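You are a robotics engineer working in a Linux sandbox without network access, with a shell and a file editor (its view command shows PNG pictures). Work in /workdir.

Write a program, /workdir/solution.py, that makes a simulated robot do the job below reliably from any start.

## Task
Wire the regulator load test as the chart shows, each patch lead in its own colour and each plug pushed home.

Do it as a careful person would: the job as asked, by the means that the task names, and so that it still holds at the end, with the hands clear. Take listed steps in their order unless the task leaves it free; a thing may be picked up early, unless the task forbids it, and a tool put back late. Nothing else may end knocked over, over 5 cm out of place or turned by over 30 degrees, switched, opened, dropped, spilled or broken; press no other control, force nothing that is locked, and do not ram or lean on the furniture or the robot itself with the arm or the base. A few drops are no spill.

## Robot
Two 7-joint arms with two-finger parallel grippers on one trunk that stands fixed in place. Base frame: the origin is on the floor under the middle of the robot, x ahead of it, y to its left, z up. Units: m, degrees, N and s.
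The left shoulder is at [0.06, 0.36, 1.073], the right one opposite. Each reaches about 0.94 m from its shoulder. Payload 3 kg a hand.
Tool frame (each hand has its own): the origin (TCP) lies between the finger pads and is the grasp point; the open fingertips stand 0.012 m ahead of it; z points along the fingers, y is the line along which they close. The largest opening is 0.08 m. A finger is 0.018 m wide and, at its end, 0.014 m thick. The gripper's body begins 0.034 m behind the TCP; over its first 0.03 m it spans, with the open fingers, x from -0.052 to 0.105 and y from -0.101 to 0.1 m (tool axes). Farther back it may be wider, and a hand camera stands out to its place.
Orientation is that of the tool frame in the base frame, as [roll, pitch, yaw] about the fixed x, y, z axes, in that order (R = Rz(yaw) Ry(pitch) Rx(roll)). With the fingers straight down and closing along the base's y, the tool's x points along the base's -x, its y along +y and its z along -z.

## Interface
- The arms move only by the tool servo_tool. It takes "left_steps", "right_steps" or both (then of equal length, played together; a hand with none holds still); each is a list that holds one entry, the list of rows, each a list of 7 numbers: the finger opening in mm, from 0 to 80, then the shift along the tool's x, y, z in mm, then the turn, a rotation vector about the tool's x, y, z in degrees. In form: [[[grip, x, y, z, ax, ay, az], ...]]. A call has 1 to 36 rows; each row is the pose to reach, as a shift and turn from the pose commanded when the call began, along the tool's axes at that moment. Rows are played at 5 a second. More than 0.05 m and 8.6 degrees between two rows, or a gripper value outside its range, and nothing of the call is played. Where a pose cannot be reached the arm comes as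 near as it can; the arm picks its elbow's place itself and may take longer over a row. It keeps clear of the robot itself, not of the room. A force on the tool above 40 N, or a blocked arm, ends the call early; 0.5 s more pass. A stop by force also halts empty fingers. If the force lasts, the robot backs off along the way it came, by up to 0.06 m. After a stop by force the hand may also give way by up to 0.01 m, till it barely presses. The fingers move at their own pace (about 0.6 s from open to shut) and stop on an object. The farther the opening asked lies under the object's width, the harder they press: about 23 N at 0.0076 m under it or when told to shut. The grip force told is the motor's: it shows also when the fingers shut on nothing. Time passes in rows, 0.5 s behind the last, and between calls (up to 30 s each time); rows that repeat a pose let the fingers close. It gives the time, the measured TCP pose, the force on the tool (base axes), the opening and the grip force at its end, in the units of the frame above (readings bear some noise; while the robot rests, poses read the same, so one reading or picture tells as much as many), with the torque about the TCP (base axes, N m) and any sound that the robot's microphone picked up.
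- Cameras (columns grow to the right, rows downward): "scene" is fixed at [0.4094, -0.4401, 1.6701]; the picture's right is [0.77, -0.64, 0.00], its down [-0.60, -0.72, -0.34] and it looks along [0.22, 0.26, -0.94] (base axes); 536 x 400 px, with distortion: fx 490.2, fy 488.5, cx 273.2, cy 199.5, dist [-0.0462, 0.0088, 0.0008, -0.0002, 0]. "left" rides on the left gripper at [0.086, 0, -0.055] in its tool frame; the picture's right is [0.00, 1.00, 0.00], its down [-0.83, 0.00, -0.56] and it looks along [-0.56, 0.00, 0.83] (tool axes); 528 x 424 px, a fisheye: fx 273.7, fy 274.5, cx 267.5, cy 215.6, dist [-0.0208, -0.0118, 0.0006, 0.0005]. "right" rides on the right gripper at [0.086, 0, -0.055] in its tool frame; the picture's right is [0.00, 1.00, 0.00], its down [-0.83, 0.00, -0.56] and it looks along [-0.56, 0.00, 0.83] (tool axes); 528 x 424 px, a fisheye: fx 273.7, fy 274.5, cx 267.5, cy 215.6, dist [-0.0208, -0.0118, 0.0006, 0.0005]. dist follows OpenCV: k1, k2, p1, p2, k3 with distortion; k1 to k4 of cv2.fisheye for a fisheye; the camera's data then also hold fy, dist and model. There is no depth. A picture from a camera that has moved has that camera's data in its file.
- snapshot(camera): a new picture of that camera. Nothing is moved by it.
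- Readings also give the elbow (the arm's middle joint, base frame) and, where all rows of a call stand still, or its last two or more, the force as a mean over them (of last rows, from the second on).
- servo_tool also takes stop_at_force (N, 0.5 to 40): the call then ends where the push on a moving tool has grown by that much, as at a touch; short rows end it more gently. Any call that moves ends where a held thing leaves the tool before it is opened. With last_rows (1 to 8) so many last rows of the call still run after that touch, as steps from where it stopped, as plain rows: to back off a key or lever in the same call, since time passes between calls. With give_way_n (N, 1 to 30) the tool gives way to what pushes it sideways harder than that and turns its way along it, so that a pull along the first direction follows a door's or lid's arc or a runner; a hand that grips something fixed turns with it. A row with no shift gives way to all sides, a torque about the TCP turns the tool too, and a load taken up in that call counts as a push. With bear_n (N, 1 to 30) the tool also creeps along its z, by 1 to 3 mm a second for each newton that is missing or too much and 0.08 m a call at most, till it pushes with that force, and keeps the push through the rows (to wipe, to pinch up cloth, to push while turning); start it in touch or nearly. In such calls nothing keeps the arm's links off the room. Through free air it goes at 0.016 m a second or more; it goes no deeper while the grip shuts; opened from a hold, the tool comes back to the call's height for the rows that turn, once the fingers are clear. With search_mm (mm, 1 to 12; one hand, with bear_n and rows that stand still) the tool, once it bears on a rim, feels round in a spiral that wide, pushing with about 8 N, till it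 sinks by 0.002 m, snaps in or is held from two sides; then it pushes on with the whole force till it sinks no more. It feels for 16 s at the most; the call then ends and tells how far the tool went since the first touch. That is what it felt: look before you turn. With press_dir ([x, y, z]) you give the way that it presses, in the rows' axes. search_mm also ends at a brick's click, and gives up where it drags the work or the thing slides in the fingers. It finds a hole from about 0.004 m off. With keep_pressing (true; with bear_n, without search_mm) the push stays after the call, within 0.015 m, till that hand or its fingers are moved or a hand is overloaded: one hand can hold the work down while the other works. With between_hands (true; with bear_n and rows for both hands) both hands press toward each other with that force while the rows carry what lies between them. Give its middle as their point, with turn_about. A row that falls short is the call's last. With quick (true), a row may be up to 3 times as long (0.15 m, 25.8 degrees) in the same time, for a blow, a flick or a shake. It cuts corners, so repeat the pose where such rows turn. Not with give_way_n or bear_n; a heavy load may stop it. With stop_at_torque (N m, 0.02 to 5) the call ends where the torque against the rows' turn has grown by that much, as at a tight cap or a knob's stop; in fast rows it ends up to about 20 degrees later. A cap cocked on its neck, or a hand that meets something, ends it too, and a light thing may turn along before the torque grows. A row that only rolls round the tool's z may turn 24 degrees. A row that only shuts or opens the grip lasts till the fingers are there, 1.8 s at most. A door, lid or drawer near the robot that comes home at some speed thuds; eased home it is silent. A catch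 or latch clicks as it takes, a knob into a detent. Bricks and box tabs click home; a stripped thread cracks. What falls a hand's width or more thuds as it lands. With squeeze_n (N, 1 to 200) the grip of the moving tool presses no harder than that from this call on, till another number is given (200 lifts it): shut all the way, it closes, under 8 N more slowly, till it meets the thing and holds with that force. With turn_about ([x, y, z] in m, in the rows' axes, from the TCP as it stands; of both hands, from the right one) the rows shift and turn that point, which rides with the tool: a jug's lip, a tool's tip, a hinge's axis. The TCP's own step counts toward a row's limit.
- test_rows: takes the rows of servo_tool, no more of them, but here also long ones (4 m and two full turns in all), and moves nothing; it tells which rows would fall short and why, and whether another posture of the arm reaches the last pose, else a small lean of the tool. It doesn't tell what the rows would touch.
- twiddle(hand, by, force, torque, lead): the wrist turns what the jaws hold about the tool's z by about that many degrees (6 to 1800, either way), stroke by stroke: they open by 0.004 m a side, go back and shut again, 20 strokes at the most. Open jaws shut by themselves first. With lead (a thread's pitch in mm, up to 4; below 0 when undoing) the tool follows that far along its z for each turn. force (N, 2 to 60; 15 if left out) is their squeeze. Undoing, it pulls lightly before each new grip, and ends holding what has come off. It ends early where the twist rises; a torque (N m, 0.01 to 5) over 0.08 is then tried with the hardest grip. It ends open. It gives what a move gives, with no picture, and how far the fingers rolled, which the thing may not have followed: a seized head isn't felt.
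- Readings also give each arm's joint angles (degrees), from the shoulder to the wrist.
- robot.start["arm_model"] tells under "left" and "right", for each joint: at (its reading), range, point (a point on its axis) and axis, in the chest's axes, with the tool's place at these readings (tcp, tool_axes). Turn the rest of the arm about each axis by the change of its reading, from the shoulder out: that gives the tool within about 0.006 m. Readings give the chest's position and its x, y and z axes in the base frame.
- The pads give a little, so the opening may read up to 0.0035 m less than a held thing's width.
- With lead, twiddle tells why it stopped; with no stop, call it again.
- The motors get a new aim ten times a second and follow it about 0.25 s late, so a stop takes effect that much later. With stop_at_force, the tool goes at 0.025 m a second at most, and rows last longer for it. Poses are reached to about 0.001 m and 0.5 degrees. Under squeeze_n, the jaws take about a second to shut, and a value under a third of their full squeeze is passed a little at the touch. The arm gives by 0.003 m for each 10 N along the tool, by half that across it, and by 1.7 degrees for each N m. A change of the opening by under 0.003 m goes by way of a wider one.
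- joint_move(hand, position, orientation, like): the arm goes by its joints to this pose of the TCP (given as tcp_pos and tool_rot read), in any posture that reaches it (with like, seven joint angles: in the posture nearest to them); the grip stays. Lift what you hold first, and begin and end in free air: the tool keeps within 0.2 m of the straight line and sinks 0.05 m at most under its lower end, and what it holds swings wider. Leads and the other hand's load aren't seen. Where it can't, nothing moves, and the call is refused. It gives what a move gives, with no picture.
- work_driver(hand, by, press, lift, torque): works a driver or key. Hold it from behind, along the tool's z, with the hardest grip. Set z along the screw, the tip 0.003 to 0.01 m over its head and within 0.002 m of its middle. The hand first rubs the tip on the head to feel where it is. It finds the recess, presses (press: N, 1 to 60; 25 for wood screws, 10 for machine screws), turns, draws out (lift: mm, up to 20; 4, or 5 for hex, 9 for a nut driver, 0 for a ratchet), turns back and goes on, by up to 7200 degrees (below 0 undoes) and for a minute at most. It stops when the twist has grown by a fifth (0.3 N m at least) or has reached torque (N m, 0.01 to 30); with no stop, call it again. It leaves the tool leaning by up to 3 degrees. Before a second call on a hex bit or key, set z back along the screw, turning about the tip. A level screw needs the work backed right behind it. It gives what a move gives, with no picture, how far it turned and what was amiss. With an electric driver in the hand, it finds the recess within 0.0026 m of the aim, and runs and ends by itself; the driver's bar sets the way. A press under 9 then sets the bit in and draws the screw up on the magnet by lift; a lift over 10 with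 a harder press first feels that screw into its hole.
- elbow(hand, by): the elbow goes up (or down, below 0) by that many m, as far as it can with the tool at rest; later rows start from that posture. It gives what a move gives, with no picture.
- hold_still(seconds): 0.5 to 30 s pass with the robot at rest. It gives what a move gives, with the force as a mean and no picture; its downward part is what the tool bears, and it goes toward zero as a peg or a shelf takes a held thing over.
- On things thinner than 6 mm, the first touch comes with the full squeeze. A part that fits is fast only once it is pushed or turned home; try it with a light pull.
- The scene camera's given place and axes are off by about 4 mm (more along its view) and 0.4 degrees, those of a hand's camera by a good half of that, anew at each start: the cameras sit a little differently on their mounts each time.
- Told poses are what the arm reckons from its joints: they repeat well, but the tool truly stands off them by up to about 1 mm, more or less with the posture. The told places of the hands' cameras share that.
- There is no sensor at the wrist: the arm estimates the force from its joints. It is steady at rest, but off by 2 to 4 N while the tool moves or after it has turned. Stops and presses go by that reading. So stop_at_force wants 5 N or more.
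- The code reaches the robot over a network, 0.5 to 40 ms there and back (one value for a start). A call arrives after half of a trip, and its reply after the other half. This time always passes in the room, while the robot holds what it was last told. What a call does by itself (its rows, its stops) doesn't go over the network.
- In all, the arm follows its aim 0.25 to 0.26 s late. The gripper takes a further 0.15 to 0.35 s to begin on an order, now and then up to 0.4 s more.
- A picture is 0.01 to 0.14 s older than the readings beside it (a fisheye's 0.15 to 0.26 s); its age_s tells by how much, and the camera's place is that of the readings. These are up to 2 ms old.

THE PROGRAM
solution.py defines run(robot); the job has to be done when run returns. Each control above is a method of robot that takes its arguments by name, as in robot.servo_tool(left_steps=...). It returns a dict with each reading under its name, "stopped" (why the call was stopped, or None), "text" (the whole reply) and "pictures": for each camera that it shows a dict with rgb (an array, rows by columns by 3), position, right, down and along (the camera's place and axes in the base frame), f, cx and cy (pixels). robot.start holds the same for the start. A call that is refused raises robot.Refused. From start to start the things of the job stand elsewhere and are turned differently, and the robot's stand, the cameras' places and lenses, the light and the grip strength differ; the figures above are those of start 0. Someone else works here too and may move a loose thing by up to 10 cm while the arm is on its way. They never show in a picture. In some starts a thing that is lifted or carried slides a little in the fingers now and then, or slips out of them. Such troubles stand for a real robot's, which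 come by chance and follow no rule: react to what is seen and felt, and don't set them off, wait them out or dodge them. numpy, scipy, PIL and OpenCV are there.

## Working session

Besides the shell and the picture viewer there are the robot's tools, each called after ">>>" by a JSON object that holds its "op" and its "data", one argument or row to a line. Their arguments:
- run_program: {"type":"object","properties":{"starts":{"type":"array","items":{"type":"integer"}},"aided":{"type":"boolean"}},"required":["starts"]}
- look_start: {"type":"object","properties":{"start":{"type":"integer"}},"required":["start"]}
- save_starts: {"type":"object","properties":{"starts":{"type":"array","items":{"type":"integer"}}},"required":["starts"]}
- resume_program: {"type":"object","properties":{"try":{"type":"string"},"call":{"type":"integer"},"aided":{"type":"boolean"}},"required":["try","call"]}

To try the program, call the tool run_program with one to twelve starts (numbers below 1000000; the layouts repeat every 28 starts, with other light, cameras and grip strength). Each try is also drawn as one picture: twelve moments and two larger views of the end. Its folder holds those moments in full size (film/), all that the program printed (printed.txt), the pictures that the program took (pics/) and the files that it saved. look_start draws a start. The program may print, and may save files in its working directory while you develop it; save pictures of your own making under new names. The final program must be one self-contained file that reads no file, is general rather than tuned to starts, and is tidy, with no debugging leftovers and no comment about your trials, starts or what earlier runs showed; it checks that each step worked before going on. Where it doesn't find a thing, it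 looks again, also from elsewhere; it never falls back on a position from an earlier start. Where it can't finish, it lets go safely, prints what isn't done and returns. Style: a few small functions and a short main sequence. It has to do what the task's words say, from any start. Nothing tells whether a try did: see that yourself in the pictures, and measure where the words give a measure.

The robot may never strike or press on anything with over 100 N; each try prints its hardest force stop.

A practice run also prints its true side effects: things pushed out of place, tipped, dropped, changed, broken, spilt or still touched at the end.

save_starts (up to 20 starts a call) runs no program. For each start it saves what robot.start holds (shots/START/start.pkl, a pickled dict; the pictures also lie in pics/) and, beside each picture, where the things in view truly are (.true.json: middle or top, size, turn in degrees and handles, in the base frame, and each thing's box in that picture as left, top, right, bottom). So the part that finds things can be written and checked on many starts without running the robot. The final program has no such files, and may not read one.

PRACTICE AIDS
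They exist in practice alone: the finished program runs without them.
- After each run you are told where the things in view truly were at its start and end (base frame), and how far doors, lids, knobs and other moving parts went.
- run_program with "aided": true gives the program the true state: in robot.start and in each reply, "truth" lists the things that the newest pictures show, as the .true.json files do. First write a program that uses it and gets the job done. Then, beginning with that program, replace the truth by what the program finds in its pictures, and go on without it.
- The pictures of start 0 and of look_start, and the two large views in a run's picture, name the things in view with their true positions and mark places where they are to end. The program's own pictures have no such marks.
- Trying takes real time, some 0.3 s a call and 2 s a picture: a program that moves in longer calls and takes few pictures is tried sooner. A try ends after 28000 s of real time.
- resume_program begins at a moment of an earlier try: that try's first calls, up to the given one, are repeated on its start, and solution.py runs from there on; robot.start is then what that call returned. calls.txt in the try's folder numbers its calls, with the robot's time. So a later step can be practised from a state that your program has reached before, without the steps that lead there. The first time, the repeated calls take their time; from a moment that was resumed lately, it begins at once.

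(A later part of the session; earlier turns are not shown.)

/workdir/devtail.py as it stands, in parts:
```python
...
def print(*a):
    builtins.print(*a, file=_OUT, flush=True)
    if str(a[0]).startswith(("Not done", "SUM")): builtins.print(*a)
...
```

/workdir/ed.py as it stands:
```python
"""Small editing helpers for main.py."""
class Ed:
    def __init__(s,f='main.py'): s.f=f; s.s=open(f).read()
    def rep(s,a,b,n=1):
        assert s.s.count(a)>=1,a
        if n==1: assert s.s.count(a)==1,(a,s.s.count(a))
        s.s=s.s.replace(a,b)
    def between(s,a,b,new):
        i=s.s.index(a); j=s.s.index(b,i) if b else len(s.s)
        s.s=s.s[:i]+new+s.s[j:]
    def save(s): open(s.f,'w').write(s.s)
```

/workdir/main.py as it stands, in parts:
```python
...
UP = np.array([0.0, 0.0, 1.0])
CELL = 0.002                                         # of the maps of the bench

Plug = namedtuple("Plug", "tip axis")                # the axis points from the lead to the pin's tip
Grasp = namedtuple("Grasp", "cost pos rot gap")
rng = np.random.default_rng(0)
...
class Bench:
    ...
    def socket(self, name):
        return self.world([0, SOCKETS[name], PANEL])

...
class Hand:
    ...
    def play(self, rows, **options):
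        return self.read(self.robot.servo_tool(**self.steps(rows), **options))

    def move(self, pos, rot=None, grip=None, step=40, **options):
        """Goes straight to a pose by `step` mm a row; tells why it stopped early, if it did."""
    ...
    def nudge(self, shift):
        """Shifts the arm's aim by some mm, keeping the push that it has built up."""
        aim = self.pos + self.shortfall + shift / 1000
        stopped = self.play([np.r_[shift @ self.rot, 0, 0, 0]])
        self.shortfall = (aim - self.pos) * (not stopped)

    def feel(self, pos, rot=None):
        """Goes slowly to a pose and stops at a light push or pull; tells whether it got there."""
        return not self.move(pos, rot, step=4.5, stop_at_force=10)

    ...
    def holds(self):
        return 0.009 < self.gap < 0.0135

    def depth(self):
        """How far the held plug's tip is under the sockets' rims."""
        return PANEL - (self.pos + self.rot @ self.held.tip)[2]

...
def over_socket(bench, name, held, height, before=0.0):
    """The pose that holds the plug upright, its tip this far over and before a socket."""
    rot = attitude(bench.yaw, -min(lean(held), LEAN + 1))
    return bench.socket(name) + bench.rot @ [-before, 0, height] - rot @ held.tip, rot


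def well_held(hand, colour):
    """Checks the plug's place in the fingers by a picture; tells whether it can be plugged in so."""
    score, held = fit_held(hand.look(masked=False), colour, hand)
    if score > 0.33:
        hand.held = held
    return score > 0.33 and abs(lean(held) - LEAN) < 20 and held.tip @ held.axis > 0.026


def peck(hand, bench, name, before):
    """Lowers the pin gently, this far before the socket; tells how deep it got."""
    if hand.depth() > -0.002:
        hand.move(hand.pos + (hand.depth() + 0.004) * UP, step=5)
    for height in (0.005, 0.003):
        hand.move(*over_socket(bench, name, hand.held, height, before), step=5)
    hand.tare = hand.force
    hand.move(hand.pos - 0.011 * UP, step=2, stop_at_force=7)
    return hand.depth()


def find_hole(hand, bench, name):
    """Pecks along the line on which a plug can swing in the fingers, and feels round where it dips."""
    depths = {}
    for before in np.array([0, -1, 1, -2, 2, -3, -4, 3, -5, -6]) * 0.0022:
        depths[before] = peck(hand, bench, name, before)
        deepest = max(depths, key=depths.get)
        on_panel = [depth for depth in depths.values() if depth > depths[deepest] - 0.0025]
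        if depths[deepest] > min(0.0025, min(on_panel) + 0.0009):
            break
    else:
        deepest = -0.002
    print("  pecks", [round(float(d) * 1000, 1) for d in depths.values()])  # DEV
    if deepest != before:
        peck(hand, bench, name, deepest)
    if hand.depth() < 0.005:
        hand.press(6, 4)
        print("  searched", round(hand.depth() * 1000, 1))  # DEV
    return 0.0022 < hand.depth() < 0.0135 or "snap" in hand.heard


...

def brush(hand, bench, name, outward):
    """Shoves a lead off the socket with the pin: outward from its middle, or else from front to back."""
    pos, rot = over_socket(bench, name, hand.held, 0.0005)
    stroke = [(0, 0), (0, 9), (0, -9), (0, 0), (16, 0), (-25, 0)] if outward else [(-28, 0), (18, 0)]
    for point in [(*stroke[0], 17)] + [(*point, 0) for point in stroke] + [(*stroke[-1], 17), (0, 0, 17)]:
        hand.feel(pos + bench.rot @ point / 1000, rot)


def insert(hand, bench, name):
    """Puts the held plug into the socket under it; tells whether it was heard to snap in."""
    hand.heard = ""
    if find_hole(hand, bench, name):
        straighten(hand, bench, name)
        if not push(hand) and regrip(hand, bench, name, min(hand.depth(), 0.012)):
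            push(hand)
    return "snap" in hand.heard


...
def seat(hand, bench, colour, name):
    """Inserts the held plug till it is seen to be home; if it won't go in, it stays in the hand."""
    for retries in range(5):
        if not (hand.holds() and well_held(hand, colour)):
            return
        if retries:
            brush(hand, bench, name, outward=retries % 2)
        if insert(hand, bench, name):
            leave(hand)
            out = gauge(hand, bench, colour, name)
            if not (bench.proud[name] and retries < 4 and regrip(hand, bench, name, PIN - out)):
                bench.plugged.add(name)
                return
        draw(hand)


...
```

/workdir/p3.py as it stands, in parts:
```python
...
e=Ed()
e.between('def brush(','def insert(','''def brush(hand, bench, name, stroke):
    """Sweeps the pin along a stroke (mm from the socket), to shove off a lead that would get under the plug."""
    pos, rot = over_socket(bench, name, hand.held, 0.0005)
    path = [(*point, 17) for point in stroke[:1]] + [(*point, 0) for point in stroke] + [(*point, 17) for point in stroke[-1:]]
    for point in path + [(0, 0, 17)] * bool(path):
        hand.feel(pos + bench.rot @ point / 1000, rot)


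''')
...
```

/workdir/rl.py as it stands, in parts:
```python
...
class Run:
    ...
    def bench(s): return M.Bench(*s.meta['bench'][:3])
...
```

View /workdir/v/a.png

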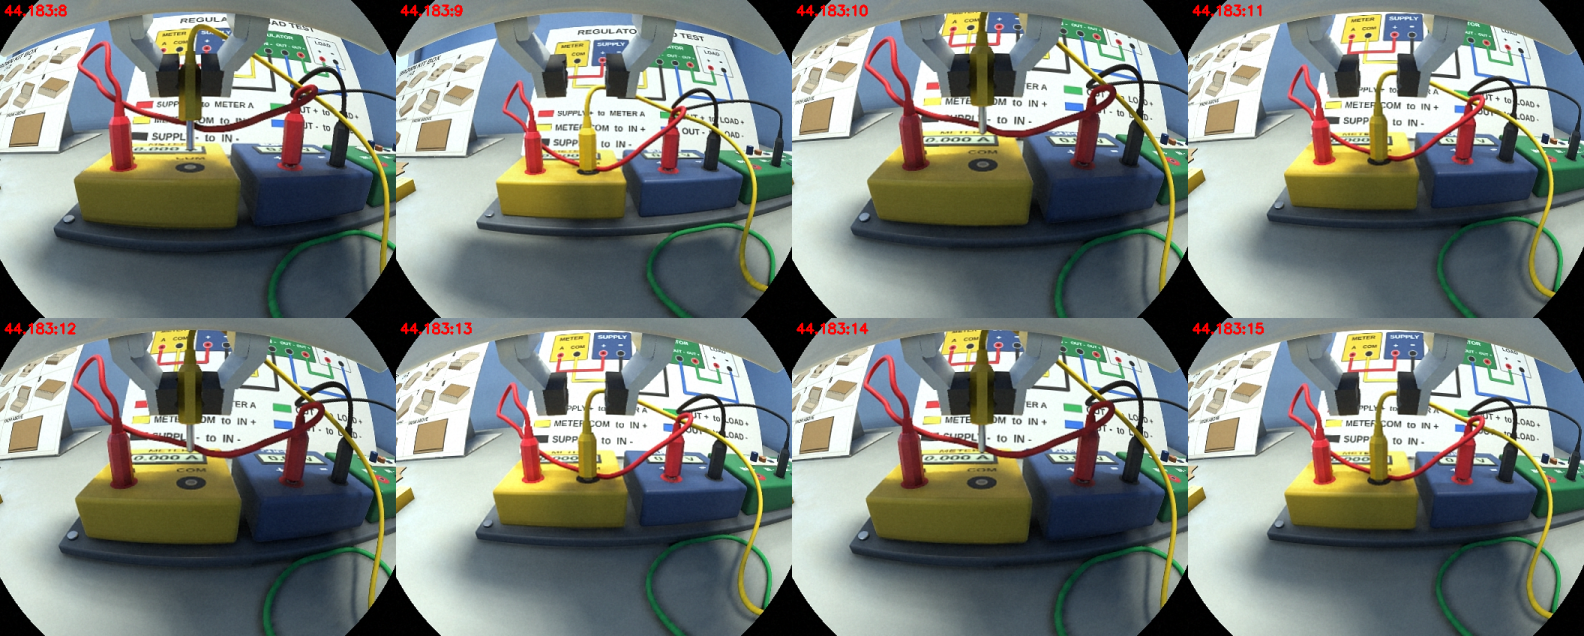

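```bash
cd /workdir && cat > p1.py <<'EOF'
from ed import Ed
e=Ed()
e.between('def peck(hand, bench, name, before):','def find_hole(','''def aim(hand, bench, name, before=0.0):
    """Brings the pin close over the panel, this far before the socket."""
    if hand.depth() > -0.002:
        hand.move(hand.pos + (hand.depth() + 0.004) * UP, step=5)
    for height in (0.005, 0.003):
        hand.move(*over_socket(bench, name, hand.held, height, before), step=5)


def peck(hand):
    """Lowers the pin gently; tells how deep it got."""
    hand.tare = hand.force
    hand.move(hand.pos + (hand.depth() - 0.008) * UP, step=2, stop_at_force=7)
    return hand.depth()


''')
e.rep('''        depths[before] = peck(hand, bench, name, before)
''','''        if before:
            aim(hand, bench, name, before)
        depths[before] = peck(hand)
''')
e.rep('''        peck(hand, bench, name, deepest)
''','''        aim(hand, bench, name, deepest)
        peck(hand)
''')
e.between('def brush(hand, bench, name, outward):','def insert(','''def brush(hand, bench, name, stroke):
    """Shoves a lead off the socket with the plug, and stays low so that it can't spring back under it."""
    pos, rot = over_socket(bench, name, hand.held, 0.0005)
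    for point in [(*stroke[0], 17)] + [(*point, 0) for point in stroke] + [(0, 0, 1)]:
        hand.feel(pos + bench.rot @ point / 1000, rot)


''')
e.rep('''    for retries in range(5):
        if not (hand.holds() and well_held(hand, colour)):
            return
        if retries:
            brush(hand, bench, name, outward=retries % 2)
''','''    for retries in range(5):
        if not (hand.holds() and well_held(hand, colour)):
            return
        if retries:
            brush(hand, bench, name, STROKES[(retries - 1) % len(STROKES)])
        else:
            aim(hand, bench, name)
''')
e.rep('''CELL = 0.002                                         # of the maps of the bench
''','''CELL = 0.002                                         # of the maps of the bench
# The pin's ways (mm back and left) for clearing a socket: from its middle, from the front, from behind.
STROKES = ([(0, 0), (0, 9), (0, -9), (0, 0), (16, 0), (-25, 0)], [(-28, 0), (18, 0)], [(18, 0), (-25, 0)])
''')
e.rep('''        aim = self.pos + self.shortfall + shift / 1000
        stopped = self.play([np.r_[shift @ self.rot, 0, 0, 0]])
        self.shortfall = (aim - self.pos) * (not stopped)''','''        goal = self.pos + self.shortfall + shift / 1000
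        stopped = self.play([np.r_[shift @ self.rot, 0, 0, 0]])
        self.shortfall = (goal - self.pos) * (not stopped)''')
e.save()
EOF
python3 p1.py; cat > e11.py <<'EOF'
def experiment(robot, hand, bench, info):
    hand.held = info["held"]
    seat(hand, bench, info["colour"], info["name"])
    print("==", info["colour"], sorted(bench.plugged), info["name"] in bench.plugged)
EOF
grep -l "POP" /dev/null; for r in $(ls runs | grep -E "^0(2[0-6]|42)"); do a=$(echo $r | sed 's/^0*//; s/_start/./'); W=300 python3 at.py $a all 2>/dev/null | grep -E "/(2|3|4)\.[0-9] POP" | sed "s/^/$a /; s/R(.* C\.[0-9]*//" | cut -c1-260; done; python3 mkx.py e11.py 44.183:8,42.183:115
```

```text
23.23 0 - [0-8] end blu:.59/-/4.4 POP H.60(-0.1)/.59(1.0) e(0,-1,1;p90/88) pk6.1 push8:13.7:20S push7:12.8:22S POP H.61(0.6)/.60(-0.1) e(-2,-2,1;p90/88) pk6.6 push9:13.7:22 push6:13.4:21S POP H.62(1.3)/.61(0.6) e(-1,-1,0;p90/88) pk5.5 push9:14.0:22S push5:13.8
24.25 0 - [0-5] end yel:.69/-/3.0 POP H.58(-0.2)/.58(0.6) e(0,1,0;p90/89) pk7.0 push8:15.4:20S yel:.64/-/0.4
25.23 0 - [0-10] end blu:.57/-/4.2 POP H.62(0.0)/.61(-0.7) e(-2,-1,0;p90/88) H.61(0.5)/.61(1.9) e(-2,-1,1;p90/88) H.61(0.0)/.60(0.0) e(-1,-1,1;p90/88) H.63(-0.6)/.62(-0.9) e(-2,-1,1;p90/88) H.63(0.2)/.62(-0.7) e(-1,-1,1;p90/88) H.61(0.1)/.60(-0.1) e(-1,-1,1;p9
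26.108 11 + [86-97] gre  e(2,0,0;p0/0) G-0.5/g22/l50/t40 lay H.46(1.9)/.40(0.6) e(0,1,1;p89/87) pk1.1,-0.6 sea11.3 str3.1 push12:15.7:20S gre:.64/-/3.6 POP H.48(11.2)/.48(3.7) e(4,0,0;p90/89) pk-12.8,-12.1,-12.6,-11.6 sea0.6 H.55(-0.2)/.54(4.5) e(4,1
26.108 15 - [116-125] end bla:.76/-/-0.6 bla:.7/-/2.8 bla:.62/-/3.4 POP H.58(-0.6)/.60(9.5) e(0,0,0;p80/90) pk0.1,0.2,0.5,0.1,5.8 str4.2 push7:15.7:18S bla:.69/-/0.2 red:.62/-/-0.6 red:.69/-/-0.6 yel:.56/-/-0.8 yel:.67/-/0.0 gre:.54/-/1.2 gre:.51/-/1.6 blu:.7/
26.141 7 + [49-58] gre  e(2,2,0;p15/16) G-0.6/g22/l45/t30 lay H.44(-0.5)/.36(18.8) e(0,2,0;p88/87) pk7.0 push12:15.0:23S gre:.64/-/2.0 POP H.45(6.2)/.46(4.3) e(2,2,0;p85/89) pk-0.1,-1.0 sea9.2 push7:15.8:19S gre:.67/-/2.2 POP H.44(4.5)/.45(4.7) e(2,2,0;p86/89)
26.152 8 + [55-66] blu  e(3,0,0;p0/0) G-0.1/g22/l70/t20 lay H.6(2.6)/.54(2.8) e(2,1,1;p90/84) pk0.6,6.3 push10:14.8:18S blu:.57/-/2.0 POP H.57(2.3)/.56(6.7) e(2,0,0;p90/90) pk6.7 push7:15.8:17S blu:.57/-/3.6 POP H.58(2.0)/.57(2.5) e(3,0,0;p90/90) p
26.152 10 - [73-84] end bla:.77/-/0.4 bla:.78/-/0.0 red:.64/-/0.0 red:.6/-/0.0 yel:.52/-/-0.4 yel:.6/-/0.4 gre:.61/-/1.4 gre:.67/-/1.6 blu:.59/-/3.8 blu:.56/-/3.0 POP H.52(3.6)/.53(-1.2) e(2,0,1;p88/88) pk0.9,0.8,-0.5 push7:15.2:19S blu:.57/-/2.4 POP H.53(3.7)
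42.177 12 - [75-84] end bla:.76/-/-0.6 bla:.78/-/-0.8 red:.62/-/-0.4 red:.68/-/-0.6 yel:.58/-/-1.0 yel:.67/-/0.2 gre:.63/-/1.6 gre:.66/-/1.4 blu:.66/-/2.8 blu:.6/-/3.0 POP H.49(-0.3)/.48(1.6) e(2,-1,0;p90/90) pk1.8,0.3 push8:15.7:18S blu:.65/-/0.4 blu:.63/-/0.
42.183 19 - [111-123] yel  e(-1,0,0;p0/0) G0.7/g18/l100/t-10 lay H.57(1.2)/.56(2.2) e(0,0,1;p79/80) pk4.1 sea5.1 str-5.3 push12:14.5:21S yel:.66/-/3.6 POP H.60(4.4)/.59(-0.2) e(0,1,0;p90/89) pk-3.9,-3.9,-2.0 sea10.2 push7:14.1:19S push6:8.5:20S y
42.183 22 - [137-146] end bla:.77/-/-0.2 bla:.82/-/-0.2 red:.62/-/-0.4 red:.6/-/2.6 red:.63/-/3.2 POP H.51(0.4)/.52(3.5) e(-5,2,1;p86/88) pk-1.1,-1.2,6.7 push7:13.6:17S push6:12.1:20S red:.63/-/-0.6 yel:.63/-/-1.0 yel:.64/-/0.0 gre:.63/-/1.8 gre:.68/-/1.8 blu:
044_start183 call 65
042_start183 call 864
```

```bash
cd /workdir && cat mk.sh && cat e11.py && wc -l main.py && sed -n 1,420p main.py
```

```text
cat main.py devtail.py > solution.py
def experiment(robot, hand, bench, info):
    hand.held = info["held"]
    seat(hand, bench, info["colour"], info["name"])
    print("==", info["colour"], sorted(bench.plugged), info["name"] in bench.plugged)
1286 main.py
"""Wires the regulator load test with the right hand and its camera.

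Each plug is found in two pictures and taken with the hand leaning over its lead, so that a quarter
turn stands it upright over its socket. A plug that can't be taken so is first laid where it can.
"""
from collections import Counter, namedtuple
from contextlib import suppress
from functools import cache, partial
from itertools import product

import cv2
import numpy as np
from scipy.optimize import least_squares
from scipy.spatial.transform import Rotation

# The chart: each lead's left and right socket, in the order of wiring.
CHART = {"black": ("SUPPLY -", "IN -"), "red": ("METER A", "SUPPLY +"), "yellow": ("METER COM", "IN +"),
         "green": ("OUT +", "LOAD +"), "blue": ("OUT -", "LOAD -")}
# Each socket's place to the left of the row's middle.
SOCKETS = {"METER A": 0.21, "METER COM": 0.17, "SUPPLY +": 0.108, "SUPPLY -": 0.068, "IN +": 0.009,
           "IN -": -0.031, "OUT -": -0.071, "OUT +": -0.111, "LOAD +": -0.17, "LOAD -": -0.21}
RED_SOCKETS = ("METER A", "SUPPLY +", "IN +", "OUT +", "LOAD +")
TABLE, PANEL = 0.75, 0.788                           # heights of the table and of the sockets
FRONT_EDGE, RIGHT_EDGE, WALL = -0.29, -0.35, -0.37   # from the row's middle
PIN, MIDDLE, LENGTH = 0.016, 0.029, 0.054            # along a plug, from its tip
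RADIUS, LEAD = 0.006, 0.28                           # a plug's radius, a lead's length
PROUD = 0.0019                                       # a plug that is seen to stand out more isn't home
LEAN = 40                                            # between fingers and pin, for plugging in
PINCH = np.array([-0.004, 0, 0.008])                 # where the fingertips hold a plug, in the tool frame
SHOULDER = np.array([0.06, -0.36, 1.073])
UP = np.array([0.0, 0.0, 1.0])
CELL = 0.002                                         # of the maps of the bench
# The pin's ways (mm back and left) for clearing a socket: from its middle, from the front, from behind.
STROKES = ([(0, 0), (0, 9), (0, -9), (0, 0), (16, 0), (-25, 0)], [(-28, 0), (18, 0)], [(18, 0), (-25, 0)])

Plug = namedtuple("Plug", "tip axis")                # the axis points from the lead to the pin's tip
Grasp = namedtuple("Grasp", "cost pos rot gap")
rng = np.random.default_rng(0)


# ---------------------------------------------------------------- geometry

def unit(v):
    return v / np.maximum(np.linalg.norm(v, axis=-1, keepdims=True), 1e-9)


def turn(axes, degrees):
    return Rotation.from_euler(axes, degrees, degrees=True).as_matrix()


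def attitude(yaw, tilt):
    """Tool axes; with no yaw, a tilt above zero points the fingers back toward the robot."""
    return turn("yz", [180 + tilt, yaw])


def direction(yaw, pitch):
    """A plug's axis; with no yaw, the pin points toward the robot, and down by the pitch."""
    yaw, pitch = np.broadcast_arrays(np.radians(yaw), np.radians(pitch))
    return -np.stack([np.cos(yaw) * np.cos(pitch), np.sin(yaw) * np.cos(pitch), np.sin(pitch)], -1)


def yaw_pitch(axis):
    return np.degrees([np.arctan2(-axis[1], -axis[0]), np.arctan2(-axis[2], np.hypot(*axis[:2]))])


def wrap(degrees):
    return (degrees + 180) % 360 - 180


def middle(plug):
    return plug.tip - MIDDLE * plug.axis


def lean(held):
    """The angle from the fingers to the pin of a plug that is given in the tool frame."""
    return np.degrees(np.arctan2(held.axis[..., 0], held.axis[..., 2]))


def lattice(xs, ys, zs):
    return np.stack(np.meshgrid(xs, ys, zs, indexing="ij"), -1)


def finger_drop(rot):
    """How far the fingertips' lowest edge is under the TCP."""
    return 0.009 * abs(rot[2, 0]) - 0.012 * rot[2, 2]


@cache
def hand_points(gap):
    """Points on the fingers, palm, wrist, camera and rear box, in the tool frame."""
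    across = np.arange(-102, 103, 12)
    parts = [lattice([-20, 0, 20], across, -36), lattice([-26, 26], across, [-52, -68]),
             lattice([-33, 33], across, [-84, -100]),
             lattice([-46, 46], [-30, -10, 10, 30], [-102, -118, -134]),
             lattice([-50, 0, 50], [-50, 0, 50], [-160, -210, -270]),
             lattice([-50, -39, -28], [-14, -7, 0, 7, 14], [-46, -52, -60, -74, -88]),
             lattice([80, 97], [-13, 0, 13], -48), lattice(112, [-13, 0, 13], -68)]
    for side in (-1, 1):
        parts.append(lattice(np.linspace(-9, 9, 7), side * (gap / 2 + np.linspace(0, 14, 6)), [12, 8, 3]))
        parts.append(lattice([-10, 10], side * (gap / 2 + 26), -22))
    return np.concatenate([part.reshape(-1, 3) for part in parts]) / 1000


def parts_in_view(gap):
    """The corners of convex pieces of the palm and fingers, in the tool frame."""
    parts = [lattice([-40, 19], [y, y + 10], [-36, -60]) for y in range(-100, 100, 10)]
    for side in (-1, 1):
        for corners in ([(0, 10), (12, 10), (0, -9), (14, -9)], [(4, -9), (14, -9), (8, -36), (27, -36), (27, -26)]):
            parts.append(np.array([(x, side * (gap / 2 + y), z) for x in (-9, 9) for y, z in corners]))
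    return [part / 1000 for part in parts]


def in_reach(pos, rot):
    """Whether the wrist of these poses is within the arm's length of the shoulder."""
    shoulder = (SHOULDER - pos) @ rot + [0, 0, 0.207]
    return np.hypot(np.hypot(shoulder[..., 0], shoulder[..., 1]) - 0.088, shoulder[..., 2]) < 0.70


# ---------------------------------------------------------------- pictures

class View:
    """A picture with its camera, the latter corrected by the shift and turn in `mount`."""

    def __init__(self, picture, mount=np.zeros(6)):
        self.picture = picture
        self.remount(mount)
        rows, cols = np.indices(picture["rgb"].shape[:2])
        self.hidden = np.uint8(np.hypot(cols - picture["cx"], rows - picture["cy"]) > 0.99 * picture["f"])
        self.light = np.log(cv2.GaussianBlur(picture["rgb"].astype(np.float32), (0, 0), 0.6) + 8)
        value = self.light.max(2)
        tint = (value - self.light.min(2)) + (value < np.median(value))
        grey = np.median(self.light[tint <= max(0.25, np.percentile(tint, 5))], 0)
        r, g, b = cv2.split(self.light - grey)
        hues = {"red": (r - np.maximum(g, b) - 0.15) / 0.55, "yellow": (np.minimum(r, g) - b - 0.13) / 0.35,
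                "green": (g - np.maximum(r, b) - 0.05) / 0.28, "blue": (b - np.maximum(r, g) - 0.18) / 0.32}
        self.colour = {name: np.clip(hue, 0, 1.3) for name, hue in hues.items()}
        hueless = np.clip(2.2 - 2 * sum(self.colour.values()), 0, 1)
        self.colour["black"] = np.maximum(grey.max() - value, 0) / 0.55 * hueless

    def remount(self, mount):
        axes = np.column_stack([self.picture[name] for name in ("right", "down", "along")])
        self.pos = self.picture["position"] + axes @ mount[:3]
        self.rot = axes @ Rotation.from_rotvec(mount[3:]).as_matrix()

    def project(self, points):
        """Columns and rows of points of the base frame."""
        lens, k = self.picture, [float(c) for c in self.picture["dist"]]
        x, y, z = np.moveaxis(((points - self.pos) @ self.rot).astype(np.float32), -1, 0)
        off = np.hypot(x, y) + 1e-9
        r = np.arctan2(off, z)
        if lens["model"] != "fisheye":
            r = np.tan(np.minimum(r, 1.0))
        scale = r * (1 + r * r * (k[0] + r * r * k[1])) / off
        if lens["model"] == "fisheye":
            scale += (r * r * r) ** 2 * r * (k[2] + r * r * k[3]) / off
        return lens["cx"] + lens["f"] * scale * x, lens["cy"] + lens["fy"] * scale * y

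    def sample(self, layer, points):
        """A layer's values at a 2-D array of points; NaN where they are unseen."""
        u, v = np.float32(self.project(points))
        values = cv2.remap(layer, u, v, cv2.INTER_LINEAR, borderMode=cv2.BORDER_REPLICATE)
        values[cv2.remap(self.hidden, u, v, cv2.INTER_NEAREST, borderValue=1) > 0] = np.nan
        return values

    def hide(self, corners):
        """Marks what lies behind a convex part of the hand as unseen."""
        pixels = np.column_stack(self.project(corners.reshape(-1, 3))).astype(np.int32)
        cv2.fillConvexPoly(self.hidden, cv2.convexHull(pixels), 1)


def disc(metres):
    size = int(metres / CELL) | 1
    return cv2.getStructuringElement(cv2.MORPH_ELLIPSE, (size, size))


def patches(view, colour, plane):
    """How much things narrower than 3 cm stand out in this colour on a plane; NaN where unseen."""
    flat = view.sample(view.colour[colour], plane)
    ground = cv2.morphologyEx(np.nan_to_num(flat, nan=9), cv2.MORPH_CLOSE, disc(0.008))
    flat -= cv2.morphologyEx(ground, cv2.MORPH_OPEN, disc(0.03))
    return flat / np.clip(cv2.dilate(np.nan_to_num(flat), disc(0.008)), 0.8, 1.5)


# Half a plug's outline, in mm: back from the tip, sideways, toward its rim, and the outward normal
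# (sideways, forward).
BODY = np.array([[s, 6.2, 0, 1, 0] for s in (18, 21, 25, 30, 35, 40)]
                + [[16, 3.2, 4.5, 0, 1], [16, 4.4, 3.4, 0, 1], [44, 4.7, 0, 0.8, -0.6],
                   [48, 2.9, 0, 1, 0], [52, 2.5, 0, 1, 0], [57, 1.9, 0, 1, 0]])
WHOLE = np.vstack([BODY, [[s, 2, 0, 1, 0] for s in (2, 5, 8, 11)], [0, 0.6, 1, 0, 1]])
SEATED = np.array([[s, 6, 0, 1, 0] for s in (20, 30, 39)] + [[48, 2.9, 0, 1, 0]]
                  + [[16, side, np.sqrt(36 - side ** 2), 0, 1] for side in (1.5, 3.2, 4.6)]
                  + [[42.5 + k, 5.7 - 0.7 * k, 0, 0.85, -0.5] for k in range(4)])


def outline(view, plugs, shape):
    """Points of the outlines that the plugs have in a view, and their normals."""
    back, side, rim, out, ahead = np.vstack([shape, shape * [1, -1, 1, -1, 1]]).T[..., None]
    tip, axis = plugs.tip[:, None], plugs.axis[:, None]
    sight = unit(tip - PIN * axis - view.pos)
    across = unit(np.cross(axis, sight))
    depth = np.cross(across, axis) * -np.sign(np.sum(axis * sight, -1, keepdims=True))
    return (tip + (side * across + rim * depth - back * axis) / 1000,
            out * across + ahead * np.cross(sight, across))


def likeness(view, colour, plugs):
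    """From 0 to 1: how well the plugs fill a patch of their colour that ends at a bare pin."""
    points, normals = outline(view, plugs, BODY)
    spine = plugs.tip[:, None] - np.array([[3], [8], [23], [29], [35], [41]]) / 1000 * plugs.axis[:, None]
    inner, outer, spine = (view.sample(view.colour[colour], p)
                           for p in (points - 0.002 * normals, points + 0.0025 * normals, spine))
    bare = spine[:, 2:].min(1) - spine[:, :2].mean(1)
    full = np.clip(spine[:, 2:].max(1) - np.fmin.reduce(outer, 1), 0.8, None)[:, None] * 0.8
    edges = np.clip(np.nan_to_num((inner - outer) / full, nan=0.5), -0.3, 1).reshape(-1, 2, len(BODY))
    return 0.5 * edges.mean((1, 2)) + 0.25 * edges.min(1).mean(1) + 0.25 * np.clip(bare / full[:, 0], 0, 1)


def sharpness(view, colour, plugs, shape=WHOLE):
    """How closely the plugs' outlines follow edges of the picture."""
    pixel = np.linalg.norm(plugs.tip[0] - view.pos) / view.picture["f"]
    points, normals = outline(view, plugs, shape)
    layers = np.dstack([view.light, view.colour[colour]])
    step = view.sample(layers, points - pixel * normals) - view.sample(layers, points + pixel * normals)
    edge = np.linalg.norm(step[..., :3], axis=-1)
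    coloured = np.tile(shape[:, 0] >= 1000 * PIN, 2)
    edge = np.where(coloured, 0.5 * edge + np.maximum(step[..., 3], 0), edge)
    return np.nan_to_num(edge / (edge + 0.6), nan=0.45).mean(1)


def match(view, colour, plugs):
    return (likeness(view, colour, plugs) + sharpness(view, colour, plugs)) / 2


def over_views(measure, views, colour, plugs):
    """The mean of a measure over the views that show each plug."""
    values = np.array([measure(view, colour, plugs) for view in views])
    return np.nansum(values, 0) / (np.isfinite(values).sum(0) + 0.05)


def climb(score, best, spread, rounds=9, count=300):
    """The parameters that score best, by a narrowing random search."""
    centre, cov = best, np.diag(np.square(spread))
    for _ in range(rounds):
        trials = np.vstack([best, rng.multivariate_normal(centre, cov, count, method="cholesky")])
        elite = trials[np.argsort(-score(trials))[:count // 10]]
        best, centre, cov = elite[0], elite.mean(0), 0.15 * cov + np.cov(elite.T)
    return best


def lying(params):
    """Plugs from rows of the body's middle, yaw and pitch."""
    axis = direction(params[..., 3], params[..., 4])
    return Plug(params[..., :3] + MIDDLE * axis, axis)


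def lowest(plugs):
    """The heights of the plugs' lowest points."""
    back, radius = np.array([[0, 0.017, 0.042, LENGTH], [0.002, RADIUS, RADIUS, 0.0025]])
    rise = plugs.axis[..., 2:]
    return (plugs.tip[..., 2:] - back * rise - radius * np.sqrt(1 - np.minimum(rise ** 2, 1))).min(-1)


def plausible(views, colour, params):
    """The likeness of plugs, a little less for those that don't rest on the table."""
    plugs = lying(params)
    height = lowest(plugs) - TABLE
    return (over_views(likeness, views, colour, plugs) - 40 * np.maximum(-height - 0.001, 0)
            - 0.05 * np.tanh(np.abs(height) / 0.01) - 0.0005 * np.abs(params[:, 4]))


def fit_plug(views, colour, guess):
    """The best fit to the views near a guess: its score (0 unless two views show it) and the plug."""
    def exact(params):
        return over_views(sharpness, views, colour, lying(params)) + 0.5 * plausible(views, colour, params)

    best = np.r_[middle(guess), yaw_pitch(guess.axis)]
    best = climb(lambda params: plausible(views, colour, params), best, [0.003] * 3 + [10, 8], 5)
    best = climb(exact, best, [0.001] * 3 + [3, 5])
    scores = np.ravel([match(view, colour, lying(best[None])) for view in views])
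    return np.nanmean(scores) if np.isfinite(scores).sum() > 1 else 0, lying(best)


def blobs(view, colour, plane):
    """Points of a plane behind which the view shows something of a plug's colour and width."""
    bulk = cv2.GaussianBlur(np.clip(np.nan_to_num(patches(view, colour, plane)) * 2 - 0.4, 0, 1), (0, 0), 2)
    while bulk.max() > 0.52:
        row, col = np.unravel_index(bulk.argmax(), bulk.shape)
        cv2.circle(bulk, (int(col), int(row)), 6, 0, -1)
        yield plane[row, col]


def find_plugs(views, colour, bench, anywhere=False):
    """The loose plugs of a colour, likeliest first; on the rig only if `anywhere`."""
    ways = np.array(list(product(range(0, 360, 15), (0, 20, 45, 70))))
    guesses = []
    for view in views:
        for spot in blobs(view, colour, bench.plane):
            ray = (view.pos - spot) / (view.pos - spot)[2]
            places = spot + np.arange(0.002, 0.1 if anywhere else 0.025, 0.005)[:, None] * ray
            places = places[(places[:, 2] > bench.lookup(bench.solid, places)) & bench.within(places, anywhere)]
            if len(places):
                params = np.array([np.r_[place, 0, 0] for place in places])[:, None] + np.pad(ways, [(0, 0), (3, 0)])
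                params = params.reshape(-1, 5)
                scores = plausible(views, colour, params)
                guesses.append((scores.max(), lying(params[scores.argmax()])))
    found = []
    for score, guess in sorted(guesses, key=lambda item: -item[0])[:16]:
        new = all(np.linalg.norm(middle(guess) - middle(p)) > 0.008 or guess.axis @ p.axis < 0.8 for _, p in found)
        if score > 0.25 and new:
            score, plug = fit_plug(views, colour, guess)
            found.append((score + bench.credit(colour, middle(plug)), plug))
    plugs = []
    for score, plug in sorted(found, key=lambda item: -item[0]):
        print("  cand", colour, round(score, 2), middle(plug).round(4), yaw_pitch(plug.axis).round(1))  # DEV
        known = plugs + bench.seated() + bench.passed_over[colour]
        if score > 0.56 and all(np.linalg.norm(middle(plug) - middle(p)) > 0.0105 for p in known):
            plugs.append(plug)
    return plugs[:len(bench.vacant(colour))]


def fit_held(view, colour, hand):
    """The score and place of the plug in the fingers: slid along its axis, or clearly turned."""
    held = hand.held

    def shifted(params):
        angle = np.radians(lean(held) + params[..., 2])
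        axis = np.stack([np.sin(angle), 0 * angle, np.cos(angle)], -1)
        shift = params[..., :1] * held.axis + params[..., 1:2] * np.cross(held.axis, [0, 1, 0])
        return Plug(held.tip + 0.032 * (axis - held.axis) + shift + params[..., 3:] * [0, 1, 0], axis)

    def score(params, scale):
        tip, axis = shifted(params)
        return (over_views(sharpness, [view], colour, Plug(hand.pos + tip @ hand.rot.T, axis @ hand.rot.T))
                - 0.004 * np.sum((params / scale) ** 2, 1))

    fits = []
    doubt = 0.07 if abs(lean(held) - LEAN) < 6 else 0.01
    for scale, handicap in (([0.004, 0.0001, 0.2, 0.0015], 0), ([0.004, 0.0015, 25, 0.0015], doubt)):
        best = climb(partial(score, scale=scale), np.zeros(4), scale, 10, 1000)
        fits.append((score(best[None], scale)[0] - handicap, best))
    print("  held fit", [(round(float(f[0]), 3), (f[1] * [1000, 1000, 1, 1000]).round(1).tolist()) for f in fits])  # DEV
    quality, best = max(fits, key=lambda fit: fit[0])
    return quality, shifted(best)


def seating(views, colour, socket):
    """How far a plug of that colour stands out of the socket; NaN if the views show none in it."""
    out = np.arange(-0.002, 0.012, 0.0002)
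    tips = socket + lattice(0.0, np.arange(-6, 7) * 0.0005, out - PIN).reshape(-1, 3)
    plugs = Plug(tips, np.tile(-UP, (len(tips), 1)))
    views = sorted(views, key=lambda view: np.linalg.norm(view.pos - socket))[:2]
    scores = np.mean([sharpness(view, colour, plugs, SEATED).reshape(-1, len(out)).max(0) for view in views], 0)
    print("  seating", colour, round(scores.max(), 2), "-", round(out[scores.argmax()] * 1000, 1))  # DEV
    return out[scores.argmax()] if scores.max() > 0.42 else np.nan


# ---------------------------------------------------------------- the bench

class Bench:
    """The rig's place, what is plugged in, and maps of heights round it (x back, y left)."""

    CORNER = np.array([-0.40, -0.52])

    def __init__(self, x, y, yaw):
        self.origin, self.yaw, self.rot = np.array([x, y, 0.0]), yaw, turn("z", yaw)
        self.plugged, self.tried, self.passed_over = set(), [], {colour: [] for colour in CHART}
        self.last_seen, self.proud = dict.fromkeys(CHART, self.origin), dict.fromkeys(SOCKETS, False)
        cells = lattice(np.arange(self.CORNER[0], 0.3, CELL), np.arange(self.CORNER[1], 0.6, CELL), TABLE + 0.004)
        self.plane = self.world(cells[:, :, 0])
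        self.x, self.y = cells[:, :, 0, 0], cells[:, :, 0, 1]
        self.solid = np.full(self.x.shape, TABLE)
        for front, back, half, top in ((-0.033, 0.083, 0.25, TABLE + 0.008), (-0.02, 0.07, 0.236, PANEL)):
            self.solid[(self.x > front) & (self.x < back) & (np.abs(self.y) < half)] = top
        self.clutter = {colour: np.zeros(self.x.shape) for colour in CHART}

    def world(self, points):
        return np.asarray(points) @ self.rot.T + self.origin

    def local(self, points):
        return (points - self.origin) @ self.rot

    def socket(self, name):
        return self.world([0, SOCKETS[name], PANEL])

    def vacant(self, colour):
        return [name for name in CHART[colour] if name not in self.plugged]

    def filled(self, colour):
        return [name for name in CHART[colour] if name in self.plugged]

    def undone(self):
        return [(colour, name) for colour in CHART for name in CHART[colour]
                if name not in self.plugged or self.proud[name]]

    def seated(self):
        return [Plug(self.socket(name) - PIN * UP, -UP) for name in self.plugged]

    def within(self, points, rig):
        """Whether points are over the part of the table where plugs can be, with or without the rig."""
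        x, y, _ = self.local(points).T
        back = 0.085 if rig else np.where(np.abs(y) > 0.28, 0.05, -0.025)
        return (FRONT_EDGE - 0.01 < x) & (x < back) & (RIGHT_EDGE - 0.01 < y) & (y < 0.36)

    def at_foot(self, place):
        """Whether a place is close before the rig, where the fingers have little room."""
        x, y, z = self.local(place)
        return -0.06 < x < -0.025 and abs(y) < 0.25 and z < TABLE + 0.025

    def credit(self, colour, place):
        """What a sighting gains in the rig's shade, where a coiled lead's end hangs, or loses inside the rig."""
        near = any(np.linalg.norm(place - self.socket(name)) < 0.08 for name in self.filled(colour))
        return 0.07 * (near and self.local(place)[0] < -0.03) - (place[2] < self.lookup(self.solid, place) + 0.003)

    def lookup(self, heights, points):
        cell = np.rint((self.local(points)[..., :2] - self.CORNER) / CELL).astype(int)
        cell = np.clip(cell, 0, np.array(heights.shape) - 1)
        return heights[cell[..., 0], cell[..., 1]]

    def obstacles(self):
        """Heights that the hand has to stay over: rig, seated plugs, chart and wall, with margins."""
```

>>> {"op": "resume_program", "data": {
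  "try": "044_start183",
  "call": 65,
  "aided": true
}}

```text
start 183: the program ran to its end; ended at 87 s after 2 calls; force stops 0; side effects: none; picture: runs/045_start183/film.png
truly, at the start (base frame, m): yellow patch lead middle [0.702, 0.048, 0.756]; yellow patch plug middle [0.623, 0.1, 0.756], turned -80.0 degrees; yellow patch plug middle [0.63, 0.057, 0.756], turned -80.0 degrees; green patch lead middle [0.69, -0.086, 0.753]; green patch plug middle [0.606, -0.054, 0.756], turned -95.0 degrees; green patch plug middle [0.602, -0.098, 0.756], turned -95.0 degrees; black patch lead middle [0.696, -0.191, 0.753]; black patch plug middle [0.614, -0.187, 0.756], turned -86.0 degrees; black patch plug middle [0.617, -0.231, 0.756], turned -86.0 degrees; red patch lead middle [0.7, -0.291, 0.761]; red patch plug middle [0.659, -0.264, 0.756], turned -96.0 degrees; red patch plug middle [0.654, -0.307, 0.756], turned -96.0 degrees; blue patch lead middle [0.678, -0.372, 0.753]; blue patch plug middle [0.587, -0.405, 0.756], turned -57.0 degrees; blue patch plug middle [0.611, -0.442, 0.756], turned -57.0 degrees; logic analyser middle [0.64, 0.23, 0.758], turned 7.0 degrees
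truly, at the end (base frame, m): yellow patch lead middle [0.702, 0.048, 0.756]; yellow patch plug middle [0.623, 0.1, 0.756], turned -80.0 degrees; yellow patch plug middle [0.63, 0.057, 0.756], turned -80.0 degrees; green patch lead middle [0.69, -0.086, 0.753]; green patch plug middle [0.606, -0.054, 0.756], turned -95.0 degrees; green patch plug middle [0.602, -0.098, 0.756], turned -95.0 degrees; black patch lead middle [0.696, -0.191, 0.753]; black patch plug middle [0.614, -0.187, 0.756], turned -86.0 degrees; black patch plug middle [0.617, -0.231, 0.756], turned -86.0 degrees; red patch lead middle [0.7, -0.291, 0.761]; red patch plug middle [0.659, -0.264, 0.756], turned -96.0 degrees; red patch plug middle [0.654, -0.307, 0.756], turned -96.0 degrees; blue patch lead middle [0.678, -0.372, 0.753]; blue patch plug middle [0.587, -0.405, 0.756], turned -57.0 degrees; blue patch plug middle [0.611, -0.442, 0.756], turned -57.0 degrees; wiring chart middle [1.0, -0.118, 0.883], turned -99.0 degrees
truly, parts that move: brown kit box inner wall turns from 90 (shut) to 0 (open) degrees: 0 at the start, 0 to 0 on the way, 0 at the end
SUM 44.183:8
SUM z [0.756, 0.756, 0.756, 0.756, 0.756, 0.756, 0.756, 0.756, 0.756, 0.756] 10
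SUM cpu 0 calls 2 pics 2 yel+
```

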